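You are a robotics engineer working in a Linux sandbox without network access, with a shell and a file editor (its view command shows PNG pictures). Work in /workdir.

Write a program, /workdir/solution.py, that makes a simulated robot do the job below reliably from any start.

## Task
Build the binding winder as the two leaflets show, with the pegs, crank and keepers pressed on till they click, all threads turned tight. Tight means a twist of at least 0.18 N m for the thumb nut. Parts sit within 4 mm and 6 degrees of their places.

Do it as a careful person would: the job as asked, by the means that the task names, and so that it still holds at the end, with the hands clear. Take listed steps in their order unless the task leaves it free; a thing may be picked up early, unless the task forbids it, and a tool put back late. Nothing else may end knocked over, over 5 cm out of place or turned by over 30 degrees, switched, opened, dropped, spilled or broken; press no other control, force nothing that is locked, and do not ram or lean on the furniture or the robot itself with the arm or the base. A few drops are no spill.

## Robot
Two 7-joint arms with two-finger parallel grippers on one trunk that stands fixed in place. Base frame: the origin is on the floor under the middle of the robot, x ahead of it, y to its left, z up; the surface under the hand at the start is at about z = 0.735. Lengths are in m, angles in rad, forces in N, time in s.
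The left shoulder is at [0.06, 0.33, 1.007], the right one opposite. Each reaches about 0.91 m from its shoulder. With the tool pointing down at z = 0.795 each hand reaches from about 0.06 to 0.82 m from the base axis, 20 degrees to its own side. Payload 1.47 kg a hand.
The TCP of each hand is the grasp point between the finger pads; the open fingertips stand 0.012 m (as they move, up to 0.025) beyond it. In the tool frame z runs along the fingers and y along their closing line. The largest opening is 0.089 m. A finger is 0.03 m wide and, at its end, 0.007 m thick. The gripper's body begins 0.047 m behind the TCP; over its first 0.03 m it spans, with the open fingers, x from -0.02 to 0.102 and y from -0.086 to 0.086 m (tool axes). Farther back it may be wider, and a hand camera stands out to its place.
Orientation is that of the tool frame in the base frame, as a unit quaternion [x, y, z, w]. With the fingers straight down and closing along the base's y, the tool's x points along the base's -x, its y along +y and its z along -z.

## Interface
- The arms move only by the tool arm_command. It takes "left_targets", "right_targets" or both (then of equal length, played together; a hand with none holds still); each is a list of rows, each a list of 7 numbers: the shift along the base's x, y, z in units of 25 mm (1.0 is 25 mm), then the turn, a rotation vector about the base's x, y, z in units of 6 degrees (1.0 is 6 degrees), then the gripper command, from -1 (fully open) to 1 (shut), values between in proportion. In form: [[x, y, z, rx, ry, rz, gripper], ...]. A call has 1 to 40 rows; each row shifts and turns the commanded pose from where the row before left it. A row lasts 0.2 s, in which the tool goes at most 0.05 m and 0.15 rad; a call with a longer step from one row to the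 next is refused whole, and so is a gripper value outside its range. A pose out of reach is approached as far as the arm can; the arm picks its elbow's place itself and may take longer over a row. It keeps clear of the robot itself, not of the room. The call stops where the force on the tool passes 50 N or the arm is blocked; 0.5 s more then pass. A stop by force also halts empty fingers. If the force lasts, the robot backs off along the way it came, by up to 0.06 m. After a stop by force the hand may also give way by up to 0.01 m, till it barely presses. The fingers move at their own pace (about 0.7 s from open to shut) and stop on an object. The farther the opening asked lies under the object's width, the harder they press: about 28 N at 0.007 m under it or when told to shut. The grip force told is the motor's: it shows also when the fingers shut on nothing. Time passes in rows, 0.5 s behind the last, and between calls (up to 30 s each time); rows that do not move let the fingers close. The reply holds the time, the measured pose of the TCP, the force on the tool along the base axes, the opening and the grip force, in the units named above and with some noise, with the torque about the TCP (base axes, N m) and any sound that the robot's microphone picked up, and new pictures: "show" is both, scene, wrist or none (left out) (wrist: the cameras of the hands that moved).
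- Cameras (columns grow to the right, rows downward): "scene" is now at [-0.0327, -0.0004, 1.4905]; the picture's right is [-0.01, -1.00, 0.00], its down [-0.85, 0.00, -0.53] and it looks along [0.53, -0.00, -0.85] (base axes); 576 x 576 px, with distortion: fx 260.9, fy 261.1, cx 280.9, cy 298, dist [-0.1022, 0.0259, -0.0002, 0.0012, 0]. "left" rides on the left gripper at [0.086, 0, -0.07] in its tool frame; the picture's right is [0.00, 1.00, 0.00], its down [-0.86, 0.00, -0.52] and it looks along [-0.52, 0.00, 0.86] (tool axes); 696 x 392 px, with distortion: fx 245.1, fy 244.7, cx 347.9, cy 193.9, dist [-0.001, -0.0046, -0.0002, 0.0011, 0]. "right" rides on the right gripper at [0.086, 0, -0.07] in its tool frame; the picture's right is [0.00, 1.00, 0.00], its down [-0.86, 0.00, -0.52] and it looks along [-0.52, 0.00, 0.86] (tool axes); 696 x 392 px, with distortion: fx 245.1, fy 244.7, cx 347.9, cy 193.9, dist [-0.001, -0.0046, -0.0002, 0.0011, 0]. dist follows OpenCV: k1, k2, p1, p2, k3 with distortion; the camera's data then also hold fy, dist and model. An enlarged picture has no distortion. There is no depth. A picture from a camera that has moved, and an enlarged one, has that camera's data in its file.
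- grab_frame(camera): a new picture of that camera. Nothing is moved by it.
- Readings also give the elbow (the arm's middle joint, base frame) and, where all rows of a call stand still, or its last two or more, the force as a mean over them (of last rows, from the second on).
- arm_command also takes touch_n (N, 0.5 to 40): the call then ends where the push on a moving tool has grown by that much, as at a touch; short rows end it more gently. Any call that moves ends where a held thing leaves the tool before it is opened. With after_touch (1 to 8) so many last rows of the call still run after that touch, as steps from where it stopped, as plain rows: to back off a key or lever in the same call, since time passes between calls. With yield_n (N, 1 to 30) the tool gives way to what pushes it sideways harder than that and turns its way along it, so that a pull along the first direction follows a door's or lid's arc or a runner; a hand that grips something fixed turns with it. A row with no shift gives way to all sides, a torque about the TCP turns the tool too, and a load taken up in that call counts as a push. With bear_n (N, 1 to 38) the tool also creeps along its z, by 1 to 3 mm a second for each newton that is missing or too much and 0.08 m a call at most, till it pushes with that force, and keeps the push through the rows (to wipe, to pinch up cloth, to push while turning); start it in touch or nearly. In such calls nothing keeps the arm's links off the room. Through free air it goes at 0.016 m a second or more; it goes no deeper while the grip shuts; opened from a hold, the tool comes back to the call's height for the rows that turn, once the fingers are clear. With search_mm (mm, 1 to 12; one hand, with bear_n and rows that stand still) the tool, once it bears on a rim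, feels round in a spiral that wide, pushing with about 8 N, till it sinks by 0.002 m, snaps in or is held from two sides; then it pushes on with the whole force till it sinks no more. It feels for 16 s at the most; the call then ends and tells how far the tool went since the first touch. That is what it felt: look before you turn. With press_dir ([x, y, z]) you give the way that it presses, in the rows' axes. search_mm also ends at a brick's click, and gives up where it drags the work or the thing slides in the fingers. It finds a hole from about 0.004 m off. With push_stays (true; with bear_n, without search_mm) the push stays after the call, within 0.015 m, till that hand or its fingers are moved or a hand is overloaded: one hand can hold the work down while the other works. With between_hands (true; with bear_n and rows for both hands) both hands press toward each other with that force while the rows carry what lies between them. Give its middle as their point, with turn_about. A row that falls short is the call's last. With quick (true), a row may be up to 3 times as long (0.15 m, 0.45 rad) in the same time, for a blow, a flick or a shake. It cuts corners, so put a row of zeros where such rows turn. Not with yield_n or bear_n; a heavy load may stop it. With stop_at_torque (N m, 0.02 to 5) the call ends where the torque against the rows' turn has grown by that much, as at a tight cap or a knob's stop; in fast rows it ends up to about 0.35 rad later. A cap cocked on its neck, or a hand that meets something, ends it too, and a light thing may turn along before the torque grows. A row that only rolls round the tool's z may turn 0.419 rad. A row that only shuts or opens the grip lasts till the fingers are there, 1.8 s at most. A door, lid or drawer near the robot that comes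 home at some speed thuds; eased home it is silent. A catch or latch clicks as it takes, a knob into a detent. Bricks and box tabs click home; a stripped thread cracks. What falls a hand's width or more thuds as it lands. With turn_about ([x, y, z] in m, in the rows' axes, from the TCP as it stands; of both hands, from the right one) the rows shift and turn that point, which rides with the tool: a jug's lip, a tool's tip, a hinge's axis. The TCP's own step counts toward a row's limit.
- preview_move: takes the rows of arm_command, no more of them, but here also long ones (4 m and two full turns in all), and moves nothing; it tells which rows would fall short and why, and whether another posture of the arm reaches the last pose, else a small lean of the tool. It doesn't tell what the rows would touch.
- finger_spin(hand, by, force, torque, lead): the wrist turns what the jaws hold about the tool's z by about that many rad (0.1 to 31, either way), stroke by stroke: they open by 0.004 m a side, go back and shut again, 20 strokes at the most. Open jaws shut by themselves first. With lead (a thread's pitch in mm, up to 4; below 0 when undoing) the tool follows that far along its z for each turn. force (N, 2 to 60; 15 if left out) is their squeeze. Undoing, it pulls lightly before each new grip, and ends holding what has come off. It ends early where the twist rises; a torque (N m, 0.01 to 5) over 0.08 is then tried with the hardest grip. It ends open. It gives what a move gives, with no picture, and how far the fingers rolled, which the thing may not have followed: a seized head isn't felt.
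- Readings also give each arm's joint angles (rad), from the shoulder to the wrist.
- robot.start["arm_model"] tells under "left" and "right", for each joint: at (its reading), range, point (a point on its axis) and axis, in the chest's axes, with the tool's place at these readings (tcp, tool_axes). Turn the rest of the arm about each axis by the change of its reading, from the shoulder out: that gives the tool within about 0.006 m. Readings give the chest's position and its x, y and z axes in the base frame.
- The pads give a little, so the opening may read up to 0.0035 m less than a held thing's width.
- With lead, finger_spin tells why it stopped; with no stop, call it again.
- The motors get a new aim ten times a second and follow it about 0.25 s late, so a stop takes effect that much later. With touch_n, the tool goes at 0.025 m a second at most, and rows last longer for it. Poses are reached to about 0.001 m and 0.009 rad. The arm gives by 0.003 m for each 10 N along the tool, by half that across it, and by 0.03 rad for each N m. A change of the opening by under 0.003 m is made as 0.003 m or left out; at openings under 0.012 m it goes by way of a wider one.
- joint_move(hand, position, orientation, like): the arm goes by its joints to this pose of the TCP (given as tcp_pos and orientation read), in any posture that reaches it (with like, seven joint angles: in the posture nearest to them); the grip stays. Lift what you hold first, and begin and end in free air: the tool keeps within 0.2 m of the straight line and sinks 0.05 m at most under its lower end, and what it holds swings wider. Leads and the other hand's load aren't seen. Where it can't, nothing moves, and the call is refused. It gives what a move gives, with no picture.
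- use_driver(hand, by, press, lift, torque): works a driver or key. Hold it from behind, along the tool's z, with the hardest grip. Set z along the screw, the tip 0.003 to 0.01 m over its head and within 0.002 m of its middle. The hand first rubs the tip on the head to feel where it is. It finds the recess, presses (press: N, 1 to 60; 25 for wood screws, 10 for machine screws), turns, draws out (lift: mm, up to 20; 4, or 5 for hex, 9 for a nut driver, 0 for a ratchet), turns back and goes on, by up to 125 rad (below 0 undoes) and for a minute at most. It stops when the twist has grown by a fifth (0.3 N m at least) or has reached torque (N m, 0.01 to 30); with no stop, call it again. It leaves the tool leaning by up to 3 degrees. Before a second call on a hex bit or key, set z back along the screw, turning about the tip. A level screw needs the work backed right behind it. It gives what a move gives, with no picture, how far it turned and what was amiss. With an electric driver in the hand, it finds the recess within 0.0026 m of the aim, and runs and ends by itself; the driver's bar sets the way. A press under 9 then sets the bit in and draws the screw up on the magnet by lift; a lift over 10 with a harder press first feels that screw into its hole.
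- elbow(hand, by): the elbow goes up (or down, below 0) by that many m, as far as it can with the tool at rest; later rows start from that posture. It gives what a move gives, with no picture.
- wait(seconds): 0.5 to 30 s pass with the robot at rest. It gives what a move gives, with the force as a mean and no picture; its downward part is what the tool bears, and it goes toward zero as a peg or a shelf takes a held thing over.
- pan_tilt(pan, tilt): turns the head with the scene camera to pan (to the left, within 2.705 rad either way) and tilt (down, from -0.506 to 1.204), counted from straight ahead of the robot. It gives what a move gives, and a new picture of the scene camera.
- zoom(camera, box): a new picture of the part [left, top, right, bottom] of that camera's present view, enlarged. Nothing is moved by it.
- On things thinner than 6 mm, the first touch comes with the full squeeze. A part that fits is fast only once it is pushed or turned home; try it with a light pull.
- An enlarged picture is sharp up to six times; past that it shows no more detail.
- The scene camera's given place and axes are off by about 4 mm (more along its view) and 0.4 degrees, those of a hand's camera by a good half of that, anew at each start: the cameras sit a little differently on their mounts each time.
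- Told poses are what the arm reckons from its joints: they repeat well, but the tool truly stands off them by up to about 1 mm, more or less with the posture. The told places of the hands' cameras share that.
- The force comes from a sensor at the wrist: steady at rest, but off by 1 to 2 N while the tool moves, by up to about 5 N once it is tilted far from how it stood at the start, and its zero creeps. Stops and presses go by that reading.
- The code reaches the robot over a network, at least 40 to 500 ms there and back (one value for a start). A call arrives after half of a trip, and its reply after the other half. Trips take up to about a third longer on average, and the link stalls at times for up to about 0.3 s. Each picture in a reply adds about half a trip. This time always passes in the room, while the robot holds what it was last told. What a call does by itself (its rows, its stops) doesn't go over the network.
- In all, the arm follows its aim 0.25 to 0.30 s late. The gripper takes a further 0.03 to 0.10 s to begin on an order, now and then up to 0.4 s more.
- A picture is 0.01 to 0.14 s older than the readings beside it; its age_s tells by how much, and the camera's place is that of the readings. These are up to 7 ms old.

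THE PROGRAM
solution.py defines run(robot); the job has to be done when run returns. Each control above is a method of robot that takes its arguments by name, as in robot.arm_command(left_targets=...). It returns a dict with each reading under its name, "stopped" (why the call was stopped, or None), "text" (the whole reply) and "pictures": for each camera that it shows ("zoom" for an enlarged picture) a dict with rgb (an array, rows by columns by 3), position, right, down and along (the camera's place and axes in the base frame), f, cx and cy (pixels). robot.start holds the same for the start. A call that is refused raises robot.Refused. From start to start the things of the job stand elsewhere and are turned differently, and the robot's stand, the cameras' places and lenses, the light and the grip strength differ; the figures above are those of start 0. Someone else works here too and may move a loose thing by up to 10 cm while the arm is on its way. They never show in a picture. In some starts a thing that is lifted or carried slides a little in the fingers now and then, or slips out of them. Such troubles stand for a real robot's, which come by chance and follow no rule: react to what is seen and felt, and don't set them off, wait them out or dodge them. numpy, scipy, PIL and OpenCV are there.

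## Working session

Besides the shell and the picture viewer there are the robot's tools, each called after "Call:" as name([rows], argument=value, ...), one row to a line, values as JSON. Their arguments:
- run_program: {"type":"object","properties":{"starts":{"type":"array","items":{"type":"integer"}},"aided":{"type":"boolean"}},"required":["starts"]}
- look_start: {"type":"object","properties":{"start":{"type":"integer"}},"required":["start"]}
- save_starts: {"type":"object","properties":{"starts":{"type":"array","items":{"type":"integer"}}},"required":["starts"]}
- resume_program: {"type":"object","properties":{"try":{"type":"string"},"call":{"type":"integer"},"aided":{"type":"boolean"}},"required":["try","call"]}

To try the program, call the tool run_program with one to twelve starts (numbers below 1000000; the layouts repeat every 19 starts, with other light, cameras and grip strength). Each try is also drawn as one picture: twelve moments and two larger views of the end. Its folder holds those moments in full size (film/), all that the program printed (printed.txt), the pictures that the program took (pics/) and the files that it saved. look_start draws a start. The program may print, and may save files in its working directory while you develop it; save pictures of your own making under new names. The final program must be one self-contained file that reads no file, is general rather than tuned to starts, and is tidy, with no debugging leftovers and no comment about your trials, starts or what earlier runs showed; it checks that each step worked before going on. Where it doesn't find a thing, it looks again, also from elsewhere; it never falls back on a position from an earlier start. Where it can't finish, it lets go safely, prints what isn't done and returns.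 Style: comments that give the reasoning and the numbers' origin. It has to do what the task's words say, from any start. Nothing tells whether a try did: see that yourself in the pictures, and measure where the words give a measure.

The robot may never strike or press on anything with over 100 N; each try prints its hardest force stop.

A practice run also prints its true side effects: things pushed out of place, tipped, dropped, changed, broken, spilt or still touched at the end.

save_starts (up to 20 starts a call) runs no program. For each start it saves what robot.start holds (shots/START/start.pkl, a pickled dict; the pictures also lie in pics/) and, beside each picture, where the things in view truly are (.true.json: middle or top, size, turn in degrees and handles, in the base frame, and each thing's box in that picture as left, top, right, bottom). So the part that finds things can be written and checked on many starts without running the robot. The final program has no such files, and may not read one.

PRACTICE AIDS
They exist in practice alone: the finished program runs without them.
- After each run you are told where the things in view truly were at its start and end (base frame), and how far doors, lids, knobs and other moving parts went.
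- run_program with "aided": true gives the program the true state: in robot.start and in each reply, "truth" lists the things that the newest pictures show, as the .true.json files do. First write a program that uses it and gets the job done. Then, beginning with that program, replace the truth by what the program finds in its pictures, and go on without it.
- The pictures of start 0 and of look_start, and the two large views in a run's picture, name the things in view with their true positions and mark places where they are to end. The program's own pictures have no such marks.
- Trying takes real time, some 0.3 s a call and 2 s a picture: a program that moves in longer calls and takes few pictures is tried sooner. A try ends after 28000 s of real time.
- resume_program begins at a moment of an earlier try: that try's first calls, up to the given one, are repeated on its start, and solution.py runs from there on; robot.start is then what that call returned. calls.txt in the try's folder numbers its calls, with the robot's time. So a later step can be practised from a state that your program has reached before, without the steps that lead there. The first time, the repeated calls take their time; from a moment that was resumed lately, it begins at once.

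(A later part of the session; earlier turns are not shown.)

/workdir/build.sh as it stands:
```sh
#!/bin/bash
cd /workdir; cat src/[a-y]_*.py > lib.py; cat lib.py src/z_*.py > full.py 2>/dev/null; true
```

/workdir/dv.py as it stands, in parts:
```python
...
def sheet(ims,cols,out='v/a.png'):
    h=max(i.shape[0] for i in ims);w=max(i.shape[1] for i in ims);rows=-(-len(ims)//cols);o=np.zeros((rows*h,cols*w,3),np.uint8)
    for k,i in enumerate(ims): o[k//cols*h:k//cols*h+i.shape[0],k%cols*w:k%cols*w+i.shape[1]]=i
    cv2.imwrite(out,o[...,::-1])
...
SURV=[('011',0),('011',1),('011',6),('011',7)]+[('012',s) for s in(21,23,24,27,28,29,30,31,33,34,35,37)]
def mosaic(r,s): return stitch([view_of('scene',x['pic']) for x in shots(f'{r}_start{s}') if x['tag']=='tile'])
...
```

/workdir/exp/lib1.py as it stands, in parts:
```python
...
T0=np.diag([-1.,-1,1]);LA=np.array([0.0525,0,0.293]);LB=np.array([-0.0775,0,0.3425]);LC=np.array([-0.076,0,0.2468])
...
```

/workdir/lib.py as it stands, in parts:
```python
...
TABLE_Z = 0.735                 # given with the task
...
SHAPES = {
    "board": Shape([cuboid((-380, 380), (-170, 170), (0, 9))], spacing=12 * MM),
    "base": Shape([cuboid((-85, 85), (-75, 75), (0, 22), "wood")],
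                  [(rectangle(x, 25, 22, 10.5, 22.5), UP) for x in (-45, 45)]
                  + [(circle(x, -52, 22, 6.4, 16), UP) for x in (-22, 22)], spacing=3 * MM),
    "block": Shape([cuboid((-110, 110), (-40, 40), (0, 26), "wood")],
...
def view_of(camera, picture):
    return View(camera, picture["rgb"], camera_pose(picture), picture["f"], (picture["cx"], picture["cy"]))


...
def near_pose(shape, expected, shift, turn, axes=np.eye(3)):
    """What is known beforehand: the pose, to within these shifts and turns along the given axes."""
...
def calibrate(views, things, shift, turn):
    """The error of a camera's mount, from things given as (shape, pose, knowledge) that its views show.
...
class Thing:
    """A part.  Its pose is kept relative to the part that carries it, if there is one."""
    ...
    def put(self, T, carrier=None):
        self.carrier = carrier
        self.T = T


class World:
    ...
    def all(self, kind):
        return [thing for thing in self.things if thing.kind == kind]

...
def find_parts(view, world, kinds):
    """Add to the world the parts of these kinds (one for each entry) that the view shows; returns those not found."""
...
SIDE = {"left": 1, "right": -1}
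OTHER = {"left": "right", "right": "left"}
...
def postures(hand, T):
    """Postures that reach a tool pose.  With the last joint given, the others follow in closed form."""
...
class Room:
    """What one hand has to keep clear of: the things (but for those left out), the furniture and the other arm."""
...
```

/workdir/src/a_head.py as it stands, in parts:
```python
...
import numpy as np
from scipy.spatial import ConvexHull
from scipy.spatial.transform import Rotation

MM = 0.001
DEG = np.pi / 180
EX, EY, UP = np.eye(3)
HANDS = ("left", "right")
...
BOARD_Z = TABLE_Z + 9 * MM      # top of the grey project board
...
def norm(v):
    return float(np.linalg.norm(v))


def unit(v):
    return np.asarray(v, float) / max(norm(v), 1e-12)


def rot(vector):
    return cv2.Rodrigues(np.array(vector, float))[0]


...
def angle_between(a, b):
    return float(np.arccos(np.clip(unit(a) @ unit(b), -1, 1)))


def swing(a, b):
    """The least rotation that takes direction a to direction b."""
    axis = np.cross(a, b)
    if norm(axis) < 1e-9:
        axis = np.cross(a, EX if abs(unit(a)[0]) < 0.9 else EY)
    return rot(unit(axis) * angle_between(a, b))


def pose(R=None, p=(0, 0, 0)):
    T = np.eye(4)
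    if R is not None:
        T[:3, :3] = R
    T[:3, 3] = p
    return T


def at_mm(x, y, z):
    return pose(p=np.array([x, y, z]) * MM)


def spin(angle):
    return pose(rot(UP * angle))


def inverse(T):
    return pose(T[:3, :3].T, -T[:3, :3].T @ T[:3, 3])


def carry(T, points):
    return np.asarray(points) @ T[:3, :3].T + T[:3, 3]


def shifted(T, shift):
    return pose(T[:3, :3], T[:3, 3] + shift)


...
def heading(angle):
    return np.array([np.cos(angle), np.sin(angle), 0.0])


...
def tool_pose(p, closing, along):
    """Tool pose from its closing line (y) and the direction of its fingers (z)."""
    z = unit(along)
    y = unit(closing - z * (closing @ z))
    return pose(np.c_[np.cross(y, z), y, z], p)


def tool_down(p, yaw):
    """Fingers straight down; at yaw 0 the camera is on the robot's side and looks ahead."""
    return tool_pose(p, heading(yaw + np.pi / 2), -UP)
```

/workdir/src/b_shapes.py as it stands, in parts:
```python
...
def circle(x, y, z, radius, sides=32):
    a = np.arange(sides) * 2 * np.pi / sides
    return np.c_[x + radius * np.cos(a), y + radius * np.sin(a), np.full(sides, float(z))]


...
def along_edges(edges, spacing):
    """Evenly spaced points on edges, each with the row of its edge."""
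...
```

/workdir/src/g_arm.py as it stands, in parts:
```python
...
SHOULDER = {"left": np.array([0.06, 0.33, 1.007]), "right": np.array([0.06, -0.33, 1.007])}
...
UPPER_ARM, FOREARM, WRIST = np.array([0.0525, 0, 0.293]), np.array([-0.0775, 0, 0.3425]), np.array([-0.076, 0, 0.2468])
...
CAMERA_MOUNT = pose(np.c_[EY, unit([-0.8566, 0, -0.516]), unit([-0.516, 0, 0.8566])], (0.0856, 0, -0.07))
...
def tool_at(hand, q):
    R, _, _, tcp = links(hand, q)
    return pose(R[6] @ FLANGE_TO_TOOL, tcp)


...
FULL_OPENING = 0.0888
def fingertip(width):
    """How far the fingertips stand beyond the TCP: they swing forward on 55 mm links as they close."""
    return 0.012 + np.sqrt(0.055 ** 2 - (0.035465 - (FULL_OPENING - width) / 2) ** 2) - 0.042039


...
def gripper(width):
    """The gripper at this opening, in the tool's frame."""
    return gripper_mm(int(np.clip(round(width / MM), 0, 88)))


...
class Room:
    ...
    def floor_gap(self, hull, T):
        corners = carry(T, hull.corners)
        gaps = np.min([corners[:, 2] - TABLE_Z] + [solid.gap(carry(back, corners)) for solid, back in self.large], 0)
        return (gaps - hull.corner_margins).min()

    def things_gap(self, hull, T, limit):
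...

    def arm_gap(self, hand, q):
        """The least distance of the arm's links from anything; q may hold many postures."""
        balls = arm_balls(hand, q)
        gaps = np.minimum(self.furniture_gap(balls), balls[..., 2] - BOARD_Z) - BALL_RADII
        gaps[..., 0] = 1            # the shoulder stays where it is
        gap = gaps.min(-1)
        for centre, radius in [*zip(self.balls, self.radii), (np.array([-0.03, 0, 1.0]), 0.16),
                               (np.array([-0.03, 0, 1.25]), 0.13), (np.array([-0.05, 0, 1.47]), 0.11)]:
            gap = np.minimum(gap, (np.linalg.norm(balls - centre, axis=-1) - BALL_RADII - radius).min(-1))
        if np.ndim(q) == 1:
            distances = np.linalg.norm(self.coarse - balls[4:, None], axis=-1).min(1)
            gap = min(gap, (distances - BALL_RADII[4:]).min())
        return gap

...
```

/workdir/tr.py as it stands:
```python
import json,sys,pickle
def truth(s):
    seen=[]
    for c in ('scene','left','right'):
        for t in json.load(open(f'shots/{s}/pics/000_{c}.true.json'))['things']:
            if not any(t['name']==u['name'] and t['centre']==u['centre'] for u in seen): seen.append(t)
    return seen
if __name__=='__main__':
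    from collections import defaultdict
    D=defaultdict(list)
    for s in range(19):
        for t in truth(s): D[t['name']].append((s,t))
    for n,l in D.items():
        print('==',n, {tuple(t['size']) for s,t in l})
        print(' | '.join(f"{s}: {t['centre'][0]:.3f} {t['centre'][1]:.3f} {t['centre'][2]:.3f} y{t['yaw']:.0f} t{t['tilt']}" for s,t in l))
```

View /workdir/v/a.png

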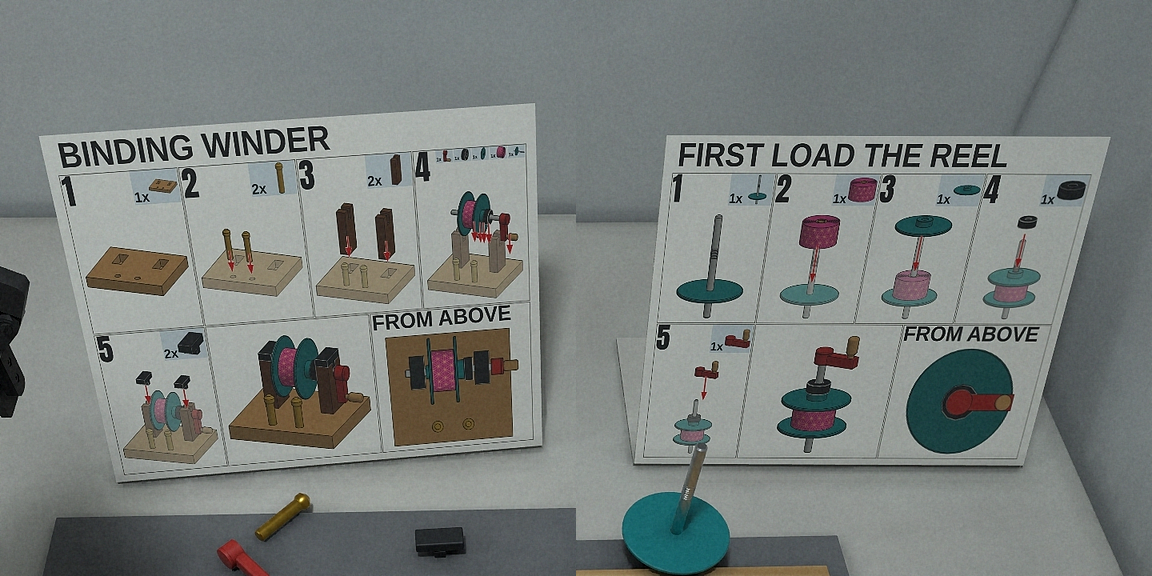

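```bash
cd /workdir; df -h . | tail -1; cat > src/h_grips.py <<'EOF'


# ---------------------------------------------------------------------------------------------
# Grips
# ---------------------------------------------------------------------------------------------

def patch(xs, ys, zs):
    """Points a millimetre apart in a box."""
    return np.stack(np.meshgrid(*[np.arange(low, high + 0.5) for low, high in (xs, ys, zs)]), -1).reshape(-1, 3) * MM


ON_AXIS = (0, 0)
# How a part can be pinched: the closing line, the width (mm), and where the pads can bear, midway between them.
PINCHES = {
    "axle": [(EY, 10, patch(ON_AXIS, ON_AXIS, (100, 132)))],
    "roll": [(EY, 56, patch(ON_AXIS, ON_AXIS, (1, 31)))],
    "disc": [(EY, 25, patch(ON_AXIS, ON_AXIS, (6, 13)))],
    "nut": [(heading(15 * DEG), 30, patch(ON_AXIS, ON_AXIS, (1, 12)))],
    "crank": [(EX, 57, patch((17.5, 17.5), ON_AXIS, (1, 13))), (EY, 22, patch(ON_AXIS, ON_AXIS, (1, 16))),
              (UP, 17, patch((-7, 7), (-7, 7), (8.5, 8.5)))],
    "peg": [(EY, 12, patch(ON_AXIS, ON_AXIS, (20, 49))), (UP, 63, patch((-2, 2), (-2, 2), (31.5, 31.5)))],
    "upright": [(EY, 44, patch((-10, 10), ON_AXIS, (40, 92))), (EX, 20, patch(ON_AXIS, (-22, 22), (40, 92)))],
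    "keeper": [(EY, 44, patch((-8, 8), ON_AXIS, (11, 19))), (EX, 20, patch(ON_AXIS, (-20, 20), (11, 19)))],
    "reel": [(EY, 22, patch(ON_AXIS, ON_AXIS, (121, 136))),
             (UP, 42, np.vstack([circle(0, 0, 53, r, 72) for r in range(17, 45, 3)]) * MM)],
}
PAD_HALF_WIDTH, PAD_LENGTH = 14.5 * MM, 36 * MM
STAND_OFF = 0.08                # the hand comes in and leaves along its fingers, over this length


class Grips:
    """Ways to hold a kind of part, as (tool's pose in the part, width, cost, key shared by grips turned alike)."""

    def __init__(self, kind, grips):
        self.kind = kind
        self.poses, self.widths, self.costs, self.keys = (np.array(column) for column in zip(*grips))
        self.tested = {}

    def clears(self, g, opening):
        """Whether the fingers get round the part at this opening, and close with only the pads touching it."""
        if (g, opening) not in self.tested:
            skin = carry(inverse(self.poses[g]), SHAPES[self.kind].skin) - UP * MM
            self.tested[g, opening] = gripper(self.widths[g] + 3 * MM).gap(skin, MM) > 0.4 * MM and all(
                gripper(opening).gap(skin + UP * back * MM, MM) > 0.4 * MM for back in (0, 12, 25, 45))
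        return self.tested[g, opening]

    def lowest(self, poses):
        """Height of the gripper's lowest corner, for each grip and each of the part's poses."""
        heights = self.poses[:, :3, 3] @ poses[:, 2, :3].T + poses[:, 2, 3]
        for key in np.unique(self.keys):
            alike = self.keys == key
            hull = gripper(self.widths[alike][0])
            heights[alike] += (hull.corners @ self.poses[alike][0, :3, :3].T @ poses[:, 2, :3].T
                               - hull.corner_margins[:, None]).min(0)
        return heights


@functools.lru_cache(maxsize=None)
def grips_for(kind):
    """All grips: from every 15 degrees round the closing line, at several depths and sideways shifts."""
    grips, keys = [], itertools.count()
    for closing, width, points in PINCHES[kind]:
        first = EX if closing is UP else -UP
        for angle, flip in itertools.product(np.arange(24) * 15 * DEG, (1,) if kind in ROUND else (1, -1)):
            R, key = tool_pose((0, 0, 0), closing * flip, rot(closing * angle) @ first)[:3, :3], next(keys)
            local = points @ R
            start = np.array([local[:, 0].mean(), local[0, 1], local[:, 2].min()])
            for shift, depth in itertools.product((0, -6, 6, -11, 11), (3, 4.5, 6, 7.5, 9, 11, 14, 18, 23, 29)):
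                tip = start + np.array([shift, 0, depth]) * MM
                across, behind = local[:, 0] - tip[0], tip[2] - local[:, 2]
                held = (np.abs(across) < PAD_HALF_WIDTH) & (behind > 0) & (behind < PAD_LENGTH)
                if held.sum() < 5 or behind[held].max() < 2.5 * MM:
                    continue
                # A hold is good if it is spread out, lies in the middle of the pads and is not just at their tips.
                spread = np.sqrt(12 * (across[held].var() + behind[held].var()))
                cost = 8 * MM / spread + 0.6 * (across[held].mean() / PAD_HALF_WIDTH) ** 2 + 2 * MM / behind[held].max()
                grips.append((pose(R, R @ (tip - UP * fingertip(width * MM))), width * MM, cost, key))
    return Grips(kind, grips)


def equivalents(kind, T, free_spin=False):
    """All poses in which the part looks as it does at T."""
    spins = [spin(a * 15 * DEG) for a in range(24 if free_spin or kind in ROUND else 1)]
    return [T @ twin @ S for twin in [np.eye(4), *TWINS.get(kind, [])] for S in spins]


# ---------------------------------------------------------------------------------------------
# Planning how a part gets from one place to another
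# ---------------------------------------------------------------------------------------------

class Seat:
    """A part's place on its carrier.  It goes on along the carrier's z, touching over the last travel mm;
    it may be let go up to drop mm short, where the fingers have no room to go on."""

    def __init__(self, kind, carrier, offset, travel, drop=0):
        self.kind, self.carrier, self.offset, self.travel, self.drop = kind, carrier, offset, travel * MM, drop * MM

    @property
    def T(self):
        return self.carrier.T @ self.offset

    @property
    def axis(self):
        return self.carrier.T[:3, 2]


class Reach:
    """How a hand gets to a part's place: the tool's poses on the way, and the posture to begin in."""

    def __init__(self, site, g, v, opening, path, q, cost):
        self.hand, self.seat, self.grip, self.width = site.hand, site.seat, site.grips.poses[g], site.grips.widths[g]
        self.part, self.short, self.opening, self.path, self.q, self.cost = site.poses[v], site.shorts[v], opening, path, q, cost


class Site:
    """A place where one hand takes a part or leaves it, and which of the grips can be used there."""

    def __init__(self, room, hand, grips, T, taking, seat=None, near=None):
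        self.room, self.hand, self.grips, self.taking, self.seat, self.near = room, hand, grips, taking, seat, near
        self.rise = seat.axis * (seat.travel + 0.035) if seat else UP * 0.06
        poses = equivalents(grips.kind, T, free_spin=seat is not None and grips.kind == "crank")
        shorts = [0, seat.drop] if seat and seat.drop and not taking else [0]
        self.poses = np.array([shifted(P, unit(self.rise) * short) for short in shorts for P in poses])
        self.shorts = np.repeat(shorts, len(poses))
        self.rough = self.rough_costs(min(BOARD_Z, carry(T, SHAPES[grips.kind].corners)[:, 2].min()))
        self.found, self.out_of_reach = {}, set()

    def rough_costs(self, floor):
        """For every grip and pose: best with the fingers down, the camera looking down and the wrist well in reach."""
        tools = self.poses[None] @ self.grips.poses[:, None]
        tilt = np.arccos(np.clip(-tools[..., 2, 2], -1, 1))
        sight = np.arccos(np.clip(-tools[..., 2, :3] @ unit(UP * 0.02 - CAMERA_MOUNT[:3, 3]), -1, 1))
        stretch = np.linalg.norm(tools[..., :3, 3] - WRIST[2] * tools[..., :3, 2] - SHOULDER[self.hand], axis=-1)
        costs = 0.4 * tilt ** 2 + 3 * np.maximum(0, sight - 55 * DEG) ** 2 + 40 * np.maximum(0, stretch - 0.55) ** 2 \
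            + 40 * np.maximum(0, 0.3 - stretch) ** 2 + 40 * self.shorts
        if self.seat:
            # Seen from straight behind, a part hides its own leading end.
            costs += 10 * np.maximum(0, 20 * DEG - sight) ** 2
        if self.near is not None:
            turn = np.einsum("...ij,ij", tools[..., :3, :3], tool_at(self.hand, self.near)[:3, :3])
            costs += 3 * (3 - turn)
        return np.where((tilt < 97 * DEG) & (stretch < 0.71) & (self.grips.lowest(self.poses) > floor + MM), costs, np.inf)

    def reach(self, g, v):
        room, grips = self.room, self.grips
        T, width = self.poses[v] @ grips.poses[g], grips.widths[g]
        floor = room.floor_gap(gripper(width), T)
        if floor < MM or (grips.keys[g], v) in self.out_of_reach:
            return None
        way_in = [shifted(T, -T[:3, 2] * back) for back in (0, 0.02, 0.045, STAND_OFF)]
        way_up = [shifted(T, self.rise * share) for share in (0.2, 0.5, 1)]
        for spare, penalty in ((16 * MM, 0), (7 * MM, 0.5)):
            opening = min(width + spare, FULL_OPENING)
            gap = room.way_gap([(gripper(opening), P) for P in way_in] + [(gripper(width), P) for P in way_up])
            if gap > 0 and grips.clears(g, opening):
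                break
        else:
            return None
        path = [way_in[-1], T, way_up[-1]] if self.taking else [way_up[-1], T, way_in[-1]]
        posture = room.posture(self.hand, path, self.near)
        if posture is None:
            self.out_of_reach.add((grips.keys[g], v))
            return None
        cost = self.rough[g, v] + penalty + 4 * MM / gap - 0.4 + 0.5 * MM / floor + 0.6 * posture[1]
        return Reach(self, g, v, opening, path, posture[0], cost)

    def best(self, g):
        """The best reach with this grip, or None."""
        if g not in self.found:
            order = [v for v in np.argsort(self.rough[g]) if np.isfinite(self.rough[g, v])]
            # Neighbouring turns are much alike: after the very best, every third is looked at first.
            order = order[:2] + order[2::3] + order[3::3] + order[4::3]
            reaches = itertools.islice(filter(None, (self.reach(g, v) for v in order)), 6)
            self.found[g] = min(reaches, key=lambda reach: reach.cost, default=None)
        return self.found[g]


def best_pair(take, leave, limit=np.inf, patience=30):
    """The cheapest grip that serves at both sites, as (cost, reach to take, reach to leave); None if none is under the limit."""
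    grips, best, tried = take.grips, None, dict.fromkeys(take.grips.keys, 0)
    bounds = grips.costs + take.rough.min(1) + leave.rough.min(1)
    for g in np.argsort(bounds):
        if bounds[g] >= limit or not patience:
            break
        if tried[grips.keys[g]] < 3 and grips.clears(g, min(grips.widths[g] + 16 * MM, FULL_OPENING)) \
                and take.best(g) and leave.best(g):
            patience -= 1
            tried[grips.keys[g]] += 1
            cost = grips.costs[g] + take.best(g).cost + leave.best(g).cost
            if cost < limit:
                best, limit = (cost, take.best(g), leave.best(g)), cost
    return best


def free_spots(world, thing, count):
    """Places on the board with room for the thing, well apart, the roomiest near the middle first."""
    grid = carry(world.board, patch((-33, 33), (-12, 12), (0.9, 0.9)) * 10)
    others = np.vstack([carry(other.T, other.shape.skin[::5]) for other in world.things if other is not thing]
                       + [carry(T, along_edges(solid.edges, 0.02)[0]) for solid, T in world.leaflets])
    room = cKDTree(others[:, :2]).query(grid[:, :2])[0] - thing.shape.radius
    edge = (np.array([0.38, 0.17]) - np.abs(carry(inverse(world.board), grid)[:, :2])).min(1) - thing.shape.radius
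    merit = np.where((room > 0.015) & (edge > 0), np.minimum(room, 0.07) - 0.15 * np.linalg.norm(
        grid[:, :2] - (0.42, 0), axis=1), -np.inf)
    spots = []
    while len(spots) < count and np.isfinite(merit.max()):
        spots.append(grid[merit.argmax()])
        merit[np.linalg.norm(grid - spots[-1], axis=1) < 0.1] = -np.inf
    return spots


def stopovers(world, thing, spots=4):
    """Poses in which a part can be set down on its way."""
    shape, kind = thing.shape, thing.kind
    # Where it can, a part is set down the way up in which it is to go on; a peg or the axle would topple.
    ups = {"peg": RESTS["peg"][:1], "axle": RESTS["axle"][1:], "crank": RESTS["crank"][:3], "reel": RESTS["reel"][:1],
           "upright": RESTS["upright"][:2], "keeper": RESTS["keeper"]}.get(kind, RESTS[kind][:1])
    for spot, up in itertools.product(free_spots(world, thing, spots), ups):
        for yaw in range(0, 1 if kind in ROUND and up[2] > 0.99 else 360, 45):
            R = rot(UP * yaw * DEG) @ swing(up, UP)
            middle = R @ shape.centre
            yield pose(R, spot - (middle[0], middle[1], (shape.corners @ R[2]).min()))


def plan_transfer(world, thing, seat, rooms, origin=None):
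    """How to take the thing next and where to leave it: on its seat if that goes well, or else at a stopover.

    rooms holds each hand's Room; origin is the seat that the thing is taken out of.
    """
    grips = grips_for(thing.kind)
    takes = {hand: Site(rooms[hand], hand, grips, thing.T, True, origin) for hand in HANDS}
    seats = {hand: Site(rooms[hand], hand, grips, seat.T, False, seat) for hand in HANDS}

    def cheapest(sites, targets, limit, patience):
        best = None
        for hand in HANDS:
            best = best_pair(sites[hand], targets[hand], best[0] if best else limit, patience) or best
        return best

    best = cheapest(takes, seats, np.inf, 30)
    if best and best[0] < FAIR_COST:
        return best
    # A stopover counts by the dearer of its two legs, and has to be clearly better.
    limit, blind = best[0] - 1 if best else np.inf, []
    for T in stopovers(world, thing):
        first = cheapest(takes, {hand: Site(rooms[hand], hand, grips, T, False) for hand in HANDS}, limit, 3)
        if first:
            second = cheapest({hand: Site(rooms[hand], hand, grips, T, True) for hand in HANDS}, seats, limit, 3)
            if second:
                best, limit = first, max(first[0], second[0])
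                if limit < FAIR_COST - 1:
                    break
            else:
                blind.append(first)
    # With no way in two legs, any stopover that turns the part over is a step forward.
    turning = [leg for leg in blind if angle_between(leg[2].part[2, :3], leg[1].part[2, :3]) > 30 * DEG]
    return best or min(turning or blind, key=lambda leg: leg[0], default=None)


FAIR_COST = 6.0
EOF
python3 - <<'EOF'
import re
s=open('/workdir/src/a_head.py').read()
s=s.replace("from scipy.spatial import ConvexHull\n","from scipy.spatial import ConvexHull, cKDTree\n")
open('/workdir/src/a_head.py','w').write(s)
s=open('/workdir/src/g_arm.py').read()
s=s.replace('''    def arm_gap(self, hand, q):''','''    def way_gap(self, way, least=2 * MM, limit=10 * MM):
        """The least gap over (hull, pose) pairs, up to the limit; 0 if it is under the least that will do."""
        for hull, T in way:
            limit = self.things_gap(hull, T, limit)
            if limit < least:
                return 0
        return limit

    def arm_gap(self, hand, q):''')
open('/workdir/src/g_arm.py','w').write(s)
EOF
python3 - <<'EOF'
from tr import truth
for s in range(19):
    T=truth(s)
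    b=[t for t in T if t['name']=='winder base'][0];k=[t for t in T if t['name']=='spindle rest block'][0]
    print(s,b['centre'][:2],b['yaw'],k['centre'][:2],k['yaw'],len(T),end=' | ')
EOF
cat t7.py | head -40
```

```text
/dev/vda        252G  1.9G   80G   3% /
0 [0.428, -0.008] -89.0 [0.517, -0.246] -89.0 16 | 1 [0.661, -0.019] -2.0 [0.605, -0.24] -90.0 14 | 2 [0.346, 0.092] -3.0 [0.505, -0.19] -90.0 15 | 3 [0.497, 0.069] 39.0 [0.455, -0.19] -90.0 14 | 4 [0.4, 0.044] 90.0 [0.555, -0.09] -90.0 15 | 5 [0.579, 0.081] 91.0 [0.55, -0.132] -90.0 15 | 6 [0.403, 0.135] -12.0 [0.455, -0.09] -90.0 16 | 7 [0.638, 0.052] 165.0 [0.613, -0.23] -89.0 14 | 8 [0.487, 0.208] -117.0 [0.605, -0.09] -90.0 15 | 9 [0.504, 0.214] -60.0 [0.455, -0.094] -90.0 15 | 10 [0.297, 0.122] 112.0 [0.455, -0.14] -90.0 15 | 11 [0.638, 0.263] 132.0 [0.617, -0.047] -89.0 14 | 12 [0.404, 0.061] -109.0 [0.505, -0.19] -90.0 15 | 13 [0.496, 0.125] 136.0 [0.555, -0.14] -90.0 14 | 14 [0.47, 0.15] -90.0 [0.555, -0.09] -90.0 14 | 15 [0.423, 0.105] -90.0 [0.508, -0.135] -90.0 15 | 16 [0.577, -0.006] -89.0 [0.668, -0.244] -89.0 14 | 17 [0.497, 0.0] 5.0 [0.505, -0.24] -90.0 14 | 18 [0.432, 0.13] -85.0 [0.582, -0.095] -89.0 16 | from dv import *
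F=pickle.load(open('furn.pkl','rb'));ims=[]
sel=[int(a) for a in sys.argv[1:]]
for r,s in SURV:
    if sel and s not in sel: continue
    v=mosaic(r,s);TT=truth(s%19);B,L=F[s];W=World(B,L);t0=time.time()
    t=[t for t in TT if 'board' in t['name']][0];T0=pose(rot(UP*t['yaw']*DEG),[*t['centre'][:2],TABLE_Z]);off=0
    sh=SHAPES['board'];C,_,q=calibrate([v],[(sh,T0,near_pose(sh,T0,.0005,.004))],5*MM,0.4*DEG);v.T=v.told@C
    W.board=T0;W.leaflets=[(a,T0@inverse(B)@b) for a,b in L]
    m=find_parts(v,W,['base','block']);m+=find_parts(v,W,'axle roll disc nut crank peg peg upright upright keeper keeper'.split())
    o=[]
    for t in TT:
        n=NAME[t['name']]
        if 'leaf' in n or n=='board': continue
        c=np.array(t['centre'])+off+[0,0,0.0]
        if not W.all(n) or not v.contains(v.project(c)): continue
        th=min(W.all(n),key=lambda a:norm(a.middle-c));e=norm(th.middle-c)*1000;tilt=angle_between(th.T[:3,2],UP)/DEG
        dy=abs(wrap((yaw_of(th.T)-t['yaw']*DEG)*(1 if n=='base' else 2)))/DEG/(1 if n=='base' else 2) if n in('base','block','upright','keeper') and t['tilt']<10 else 0
        dt=abs(tilt-t['tilt'])
        if n in('nut','roll'): dt=min(dt,abs(180-tilt-t['tilt']))
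        if e>9 or dt>7 or dy>4 or th.rating<1.2: o.append(f"{n} e{e:.0f} tilt{tilt:.0f}/{t['tilt']} dy{dy:.0f} r{th.rating:.2f};");ims.append(label(overlay(v,[(th.shape,th.T)],240,pad=1.6,gain=1.3),f'{s} {n}'))
    print(s,m,round(time.time()-t0),*o)
if ims: sheet(ims[:48],8)
```

```bash
cd /workdir; ./build.sh; cat > mkworlds.py <<'EOF'
from dv import *
F=pickle.load(open('furn.pkl','rb'));out={}
for r,s in SURV[int(sys.argv[1])::2]:
    v=mosaic(r,s);TT=truth(s%19);B,L=F[s];W=World(B,L)
    t=[t for t in TT if 'board' in t['name']][0];T0=pose(rot(UP*t['yaw']*DEG),[*t['centre'][:2],TABLE_Z])
    sh=SHAPES['board'];C,_,q=calibrate([v],[(sh,T0,near_pose(sh,T0,.0005,.004))],5*MM,0.4*DEG);v.T=v.told@C
    W.board=T0;W.leaflets=[(a,T0@inverse(B)@b) for a,b in L]
    m=find_parts(v,W,['base','block']);m+=find_parts(v,W,'axle roll disc nut crank peg peg upright upright keeper keeper'.split())
    out[s%19]=(W.board,W.leaflets,[(t.kind,t.T) for t in W.things]);print(s,m,[(t.kind,round(t.rating,2)) for t in W.things if t.rating<1.3],flush=True)
pickle.dump(out,open(f'worlds{sys.argv[1]}.pkl','wb'))
EOF
export OMP_NUM_THREADS=1 OPENBLAS_NUM_THREADS=1; python3 mkworlds.py 0 > o1.txt & python3 mkworlds.py 1 > o2.txt; wait; cat o1.txt o2.txt
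```

```text
0 [] []
6 [] []
21 [] []
24 [] []
28 [] []
30 [] []
33 [] []
35 [] []
1 [] [('upright', np.float64(1.21))]
7 [] [('peg', np.float64(1.24))]
23 [] []
27 [] []
29 [] []
31 [] []
34 [] []
37 [] []
```

```bash
cd /workdir; cat >> dv.py <<'EOF'
def world_of(l):
    D={**pickle.load(open('worlds0.pkl','rb')),**pickle.load(open('worlds1.pkl','rb'))}
    B,L,TH=D[l];W=World(B,L);W.things=[Thing(k,T) for k,T in TH];return W
LAYOUTS=[0,1,2,4,5,6,7,8,9,10,11,12,14,15,16,18]
def describe(r):
    T=r.path[1];return f"{r.hand[0]} w{r.width*1000:.0f} tilt{angle_between(T[:3,2],-UP)/DEG:.0f} az{np.arctan2(T[1,2],T[0,2])/DEG:.0f} c{r.cost:.1f}"+(f" short{r.short*1000:.0f}" if r.short else "")+(" narrow" if r.opening-r.width<.01 else "")
EOF
cat > tp.py <<'EOF'
from dv import *
verbose='-v' in sys.argv
sel=[int(a) for a in sys.argv[1:] if a.isdigit()] or LAYOUTS
def park(h,W):
    T=tool_down((0.33,0.38*SIDE[h],1.18),-35*DEG*SIDE[h]);return Room(W).posture(h,[T])[0]
for l in sel:
    W=world_of(l);P={h:park(h,W) for h in HANDS};base,block=W.all('base')[0],W.all('block')[0];line=[];t00=time.time()
    def go(thing,seat,origin=None):
        legs=[]
        for k in range(4):
            t0=time.time()
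            rooms={h:Room(W,[thing],(OTHER[h],P[OTHER[h]],0.088)) for h in HANDS}
            p=plan_transfer(W,thing,seat,rooms,origin);origin=None
            if p is None: legs.append('FAIL');break
            legs.append(f"{p[1].hand[0]}{p[0]:.1f}"+(f"[{time.time()-t0:.0f}s]" if time.time()-t0>4 else ""))
            if verbose: print(thing.kind,f'{p[0]:.1f}',describe(p[1]),'->',describe(p[2]),'seat' if p[2].seat else 'stop',f'{time.time()-t0:.1f}s')
            if p[2].seat: thing.put(shifted(p[2].part,-seat.axis*p[2].short),seat.carrier);break
            thing.put(p[2].part)
        if p is None or not p[2].seat: thing.put(seat.T,seat.carrier)
        line.append(thing.kind[:2]+':'+'>'.join(legs))
    axle=W.all('axle')[0];s0=Seat('axle',block,at_mm(0,0,4),22);go(axle,s0)
    for kind,z,travel,drop in(('roll',37,97,12),('disc',69,65,6),('nut',91,43,3),('crank',120,14,6)):
        t=W.all(kind)[0];go(t,Seat(kind,axle,at_mm(0,0,z),travel,drop));W.things.remove(t)
        axle.kind='reel' if kind=='crank' else 'axle+'+kind
        if kind=='crank': axle.T=t.T@at_mm(0,0,-120)
    for t,x in zip(W.all('peg'),(-22,22)): go(t,Seat('peg',base,at_mm(x,-52,4),18,8))
    for t,x in zip(W.all('upright'),(-45,45)): go(t,Seat('upright',base,at_mm(x,25,4),18,3))
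    go(axle,Seat('reel',base,pose(np.c_[-UP,EY,EX],np.array([-60,25,80])*MM),32),s0)
    for t,u in zip(W.all('keeper'),W.all('upright')): go(t,Seat('keeper',u,at_mm(0,0,82.5),9.5,3))
    print(l,*line,f'{time.time()-t00:.0f}s',flush=True)
EOF
export OMP_NUM_THREADS=1 OPENBLAS_NUM_THREADS=1; timeout 550 python3 tp.py -v 0
```

```text
axle 0.4 r w10 tilt14 az6 c0.1 -> r w10 tilt15 az16 c0.0 seat 1.2s
roll 1.3 r w56 tilt30 az135 c0.2 -> r w56 tilt30 az-29 c0.5 seat 23.2s
disc 1.9 r w25 tilt1 az135 c0.1 -> r w25 tilt0 az-76 c0.2 seat 0.5s
nut 2.6 l w30 tilt30 az-36 c0.5 -> l w30 tilt30 az-59 c0.7 seat 1.6s
crank 3.2 l w57 tilt5 az45 c0.4 -> l w57 tilt90 az-89 c1.8 seat 17.9s
peg 1.7 l w12 tilt6 az-148 c0.4 -> l w12 tilt8 az-53 c0.3 stop 1.1s
peg 2.9 l w12 tilt15 az23 c0.4 -> l w12 tilt75 az-119 c1.5 short8 seat 0.9s
peg 4.9 r w63 tilt8 az6 c2.1 -> r w63 tilt23 az47 c0.5 stop 2.7s
peg 3.5 r w12 tilt15 az113 c1.0 -> r w12 tilt75 az91 c1.5 short8 seat 1.4s
upright 0.3 l w20 tilt0 az37 c0.0 -> l w20 tilt0 az-68 c0.1 seat 0.6s
upright 0.4 l w20 tilt0 az-7 c0.0 -> l w20 tilt0 az-68 c0.1 seat 1.8s
reel 2.4 r w22 tilt15 az1 c0.2 -> r w22 tilt75 az91 c1.4 seat 2.1s
keeper 1.3 l w44 tilt15 az153 c0.2 -> l w44 tilt15 az-89 c0.4 seat 13.3s
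keeper 1.3 r w44 tilt0 az90 c0.5 -> r w44 tilt0 az-68 c0.1 seat 4.7s
0 ax:r0.4 ro:r1.3[23s] di:r1.9 nu:l2.6 cr:l3.2[18s] pe:l1.7>l2.9 pe:r4.9>r3.5 up:l0.3 up:l0.4 re:r2.4 ke:l1.3[13s] ke:r1.3[5s] 73s
```

```bash
cd /workdir; export OMP_NUM_THREADS=1 OPENBLAS_NUM_THREADS=1; (timeout 570 python3 tp.py 1 2 4 5 6 7 8 > o1.txt 2>&1 &) ; timeout 200 python3 -m cProfile -s tottime tp.py 0 | head -22; timeout 360 python3 tp.py 9 10 11 12 14 15 16 18; cat o1.txt
```

```text
0 ax:r0.4 ro:r1.3[29s] di:r1.9 nu:l2.6 cr:l3.2[19s] pe:l1.7>l2.9 pe:r4.9>r3.5 up:l0.3 up:l0.4 re:r2.4 ke:l1.3[16s] ke:r1.3[7s] 89s
         40033982 function calls (39604233 primitive calls) in 89.493 seconds

   Ordered by: internal time

   ncalls  tottime  percall  cumtime  percall filename:lineno(function)
   183314   14.671    0.000   14.671    0.000 {method 'reduceat' of 'numpy.ufunc' objects}
  1749830   14.367    0.000   14.367    0.000 {method 'reduce' of 'numpy.ufunc' objects}
   281087   12.320    0.000   33.339    0.000 lib.py:994(gap)
   656150    5.927    0.000    6.007    0.000 lib.py:86(carry)
  1746184    4.342    0.000   11.471    0.000 _linalg.py:2623(norm)
    19620    3.198    0.000   14.871    0.001 lib.py:1104(arm_gap)
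   593690    2.779    0.000    3.142    0.000 lib.py:887(about)
    63403    2.383    0.000   49.294    0.001 lib.py:1084(things_gap)
    79462    1.659    0.000    4.791    0.000 lib.py:898(links)
   231139    1.348    0.000    3.576    0.000 lib.py:143(gap)
  1475656    1.162    0.000    6.468    0.000 lib.py:38(norm)
   302365    1.157    0.000    1.728    0.000 _methods.py:98(_clip)
    59847    1.120    0.000    1.535    0.000 _index_tricks_impl.py:344(__getitem__)
    83023    1.107    0.000    5.476    0.000 lib.py:1073(furniture_gap)
     4682    1.085    0.000    3.242    0.001 lib.py:919(postures)
    15633    1.079    0.000    7.451    0.000 lib.py:954(follow)
9 ax:r0.4 ro:l1.3[31s] di:r2.2 nu:l1.4 cr:l2.3 pe:l2.9 pe:l3.0 up:l0.6 up:l0.4 re:l3.1 ke:l1.2[7s] ke:l1.0 49s
10 ax:r0.4 ro:r1.5[31s] di:r1.9 nu:l2.1 cr:l5.7[28s] pe:r3.1 pe:l2.7 up:l0.3 up:l0.4 re:l3.5 ke:l1.0[7s] ke:l0.9 75s
1 ax:r0.4 ro:r1.4[21s] di:r2.0 nu:r1.4 cr:l3.1 pe:r4.3 pe:r1.9>l4.6 up:l0.6 up:l2.3 re:r2.1>l1.5 ke:l1.4[8s] ke:l1.9 47s
2 ax:r0.5 ro:r1.3[41s] di:r2.0 nu:l2.2 cr:l3.2[5s] pe:r1.5>r3.6 pe:r5.7 up:l0.4 up:l0.3 re:r2.9 ke:l1.0[6s] ke:l0.9[4s] 68s
4 ax:r0.4 ro:l1.5[15s] di:r2.0 nu:l1.9 cr:l3.4[14s] pe:r4.2 pe:l3.0 up:l0.3 up:l0.4 re:r2.8 ke:l1.2[6s] ke:l0.8 43sTraceback (most recent call last):
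  File "/workdir/tp.py", line 7, in <module>
    W=world_of(l);P={h:park(h,W) for h in HANDS};base,block=W.all('base')[0],W.all('block')[0];line=[];t00=time.time()
                       ~~~~^^^^^
  File "/workdir/tp.py", line 5, in park
    T=tool_down((0.33,0.38*SIDE[h],1.18),-35*DEG*SIDE[h]);return Room(W).posture(h,[T])[0]
                                                                 ~~~~~~~~~~~~~~~~~~~~~~^^^
TypeError: 'NoneType' object is not subscriptable
```

```bash
cd /workdir; cat o1.txt | tail -8
python3 - <<'EOF'
from dv import *
for l in LAYOUTS:
    W=world_of(l);o=[]
    for h in HANDS:
        T=tool_down((0.33,0.38*SIDE[h],1.18),-35*DEG*SIDE[h]);Q=postures(h,T);g=Room(W).arm_gap(h,Q);o.append((h,len(Q),round(g.max(),3)))
    print(l,W.board[:2,3],o)
EOF
```

```text
1 ax:r0.4 ro:r1.4[21s] di:r2.0 nu:r1.4 cr:l3.1 pe:r4.3 pe:r1.9>l4.6 up:l0.6 up:l2.3 re:r2.1>l1.5 ke:l1.4[8s] ke:l1.9 47s
2 ax:r0.5 ro:r1.3[41s] di:r2.0 nu:l2.2 cr:l3.2[5s] pe:r1.5>r3.6 pe:r5.7 up:l0.4 up:l0.3 re:r2.9 ke:l1.0[6s] ke:l0.9[4s] 68s
4 ax:r0.4 ro:l1.5[15s] di:r2.0 nu:l1.9 cr:l3.4[14s] pe:r4.2 pe:l3.0 up:l0.3 up:l0.4 re:r2.8 ke:l1.2[6s] ke:l0.8 43s
5 ax:r0.5 ro:r1.4[36s] di:r2.0 nu:l2.1 cr:l3.1[13s] pe:l3.4 pe:l2.8 up:l0.5 up:l0.4 re:l3.5 ke:l1.1[8s] ke:l0.9 68s
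6 ax:r0.4 ro:r1.3[34s] di:r2.0 nu:FAIL cr:l3.2[18s] pe:r3.4 pe:l2.8[5s] up:l0.3 up:l0.5 re:r1.7>l0.5 ke:l1.3[12s] ke:l0.8 85s
7 ax:r0.5 ro:r1.4[17s] di:r2.0 nu:r1.7 cr:l3.1[7s] pe:r1.7>l3.0 pe:r2.8 up:l0.9 up:l1.5>l1.8 re:r2.4 ke:l2.1[18s] ke:l1.1 53s
8 ax:r0.6 ro:r1.4[33s] di:r2.2 nu:l2.6 cr:l3.0[9s] pe:l3.0 pe:FAIL up:l0.3 up:l0.6 re:r2.4 ke:l1.5[6s] ke:l0.9[4s] 60s
0 [ 0.44 -0.01] [('left', 179, np.float64(0.107)), ('right', 179, np.float64(0.107))]
1 [0.53 0.  ] [('left', 179, np.float64(0.107)), ('right', 179, np.float64(0.107))]
2 [0.43 0.05] [('left', 179, np.float64(0.107)), ('right', 179, np.float64(0.107))]
4 [0.48 0.15] [('left', 179, np.float64(0.107)), ('right', 179, np.float64(0.02))]
5 [0.48 0.11] [('left', 179, np.float64(0.107)), ('right', 179, np.float64(0.062))]
6 [0.38 0.15] [('left', 179, np.float64(0.107)), ('right', 179, np.float64(0.02))]
7 [0.53 0.01] [('left', 179, np.float64(0.107)), ('right', 179, np.float64(0.107))]
8 [0.53 0.15] [('left', 179, np.float64(0.107)), ('right', 179, np.float64(0.02))]
9 [0.38 0.14] [('left', 179, np.float64(0.107)), ('right', 179, np.float64(0.025))]
10 [0.38 0.1 ] [('left', 179, np.float64(0.107)), ('right', 179, np.float64(0.07))]
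11 [0.54 0.19] [('left', 179, np.float64(0.107)), ('right', 179, np.float64(-0.018))]
12 [0.43 0.05] [('left', 179, np.float64(0.107)), ('right', 179, np.float64(0.107))]
14 [0.48 0.15] [('left', 179, np.float64(0.107)), ('right', 179, np.float64(0.02))]
15 [0.43 0.1 ] [('left', 179, np.float64(0.107)), ('right', 179, np.float64(0.065))]
16 [ 0.59 -0.01] [('left', 179, np.float64(0.107)), ('right', 179, np.float64(0.107))]
18 [0.5  0.14] [('left', 179, np.float64(0.107)), ('right', 179, np.float64(0.029))]
```

```bash
cd /workdir; cat runs/012_start30/printed.txt | head; python3 - <<'EOF'
from dv import *
for s in (4,8,11,9,6,14,18,0):
    S=pickle.load(open(f'shots/{s}/start.pkl','rb'));b=[t for t in truth(s) if 'board' in t['name']][0]['centre']
    print(s,b,S['right_tcp_pos'],S['right_elbow'],S['left_tcp_pos'],S['left_elbow'],S['head pan, tilt'])
ims=[]
for s in (11,4):
    S=pickle.load(open(f'shots/{s}/start.pkl','rb'));p=S['pictures']['scene'];im=p['rgb'].copy();b=[t for t in truth(s) if 'board' in t['name']][0]['centre']
    v=view_of('scene',p);d=p['dist']
    for w,c in((0.6,(255,0,0)),(0.7,(0,255,0)),(0.8,(0,0,255))):
        for x in np.arange(-0.1,1.2,0.03):
            q=(np.array([x,b[1]-w,0.0])-v.T[:3,3])@v.T[:3,:3];xy=q[:2]/q[2];r2=xy@xy;uv=xy*(1+d[0]*r2+d[1]*r2*r2)*v.f+v.centre
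            cv2.circle(im,(int(uv[0]),int(uv[1])),1,c,-1)
    ims.append(im)
sheet(ims,2)
EOF
```

```text
Traceback (most recent call last):
  File "solution.py", line 127, in run
    c=np.array([t for t in T if t['name']==name][0]['centre']);p=np.array([min(c[0],0.56),c[1],0.96])
               ~~~~~~~~~~~~~~~~~~~~~~~~~~~~~~~~~^^^
IndexError: list index out of range
4 [0.48, 0.15, 0.739] [0.4302, -0.1713, 1.0086] [0.055, -0.369, 1.302] [0.4358, 0.1549, 1.0014] [0.073, 0.3718, 1.3011] [0.22, 0.843]
8 [0.53, 0.15, 0.739] [0.3803, -0.0912, 1.0615] [0.044, -0.355, 1.3029] [0.5243, 0.3099, 1.0227] [0.1289, 0.4699, 1.26] [0.234, 0.894]
11 [0.54, 0.192, 0.739] [0.4458, -0.1246, 1.0481] [0.0738, -0.334, 1.304] [0.3813, 0.2624, 1.0969] [0.0212, 0.4748, 1.2638] [0.237, 0.888]
9 [0.378, 0.145, 0.739] [0.3824, -0.0848, 1.0633] [0.0479, -0.3509, 1.3039] [0.4059, 0.2229, 1.0511] [0.058, 0.4681, 1.2709] [0.291, 1.052]
6 [0.38, 0.15, 0.739] [0.5313, -0.0906, 1.0143] [0.161, -0.302, 1.2861] [0.402, 0.2299, 1.0663] [0.0769, 0.499, 1.2518] [0.222, 1.059]
14 [0.48, 0.15, 0.739] [0.3882, -0.0565, 1.0687] [0.0579, -0.328, 1.3049] [0.3964, 0.2387, 1.0758] [0.0169, 0.429, 1.2838] [0.157, 0.932]
18 [0.504, 0.144, 0.739] [0.5931, -0.0826, 1.0404] [0.2171, -0.282, 1.256] [0.3872, 0.2533, 1.0871] [0.0721, 0.5199, 1.235] [0.244, 0.906]
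0 [0.438, -0.008, 0.739] [0.422, -0.3406, 1.0328] [0.0231, -0.49, 1.255] [0.4893, 0.1176, 1.0059] [0.1089, 0.3061, 1.3] [-0.005, 1.018]
```

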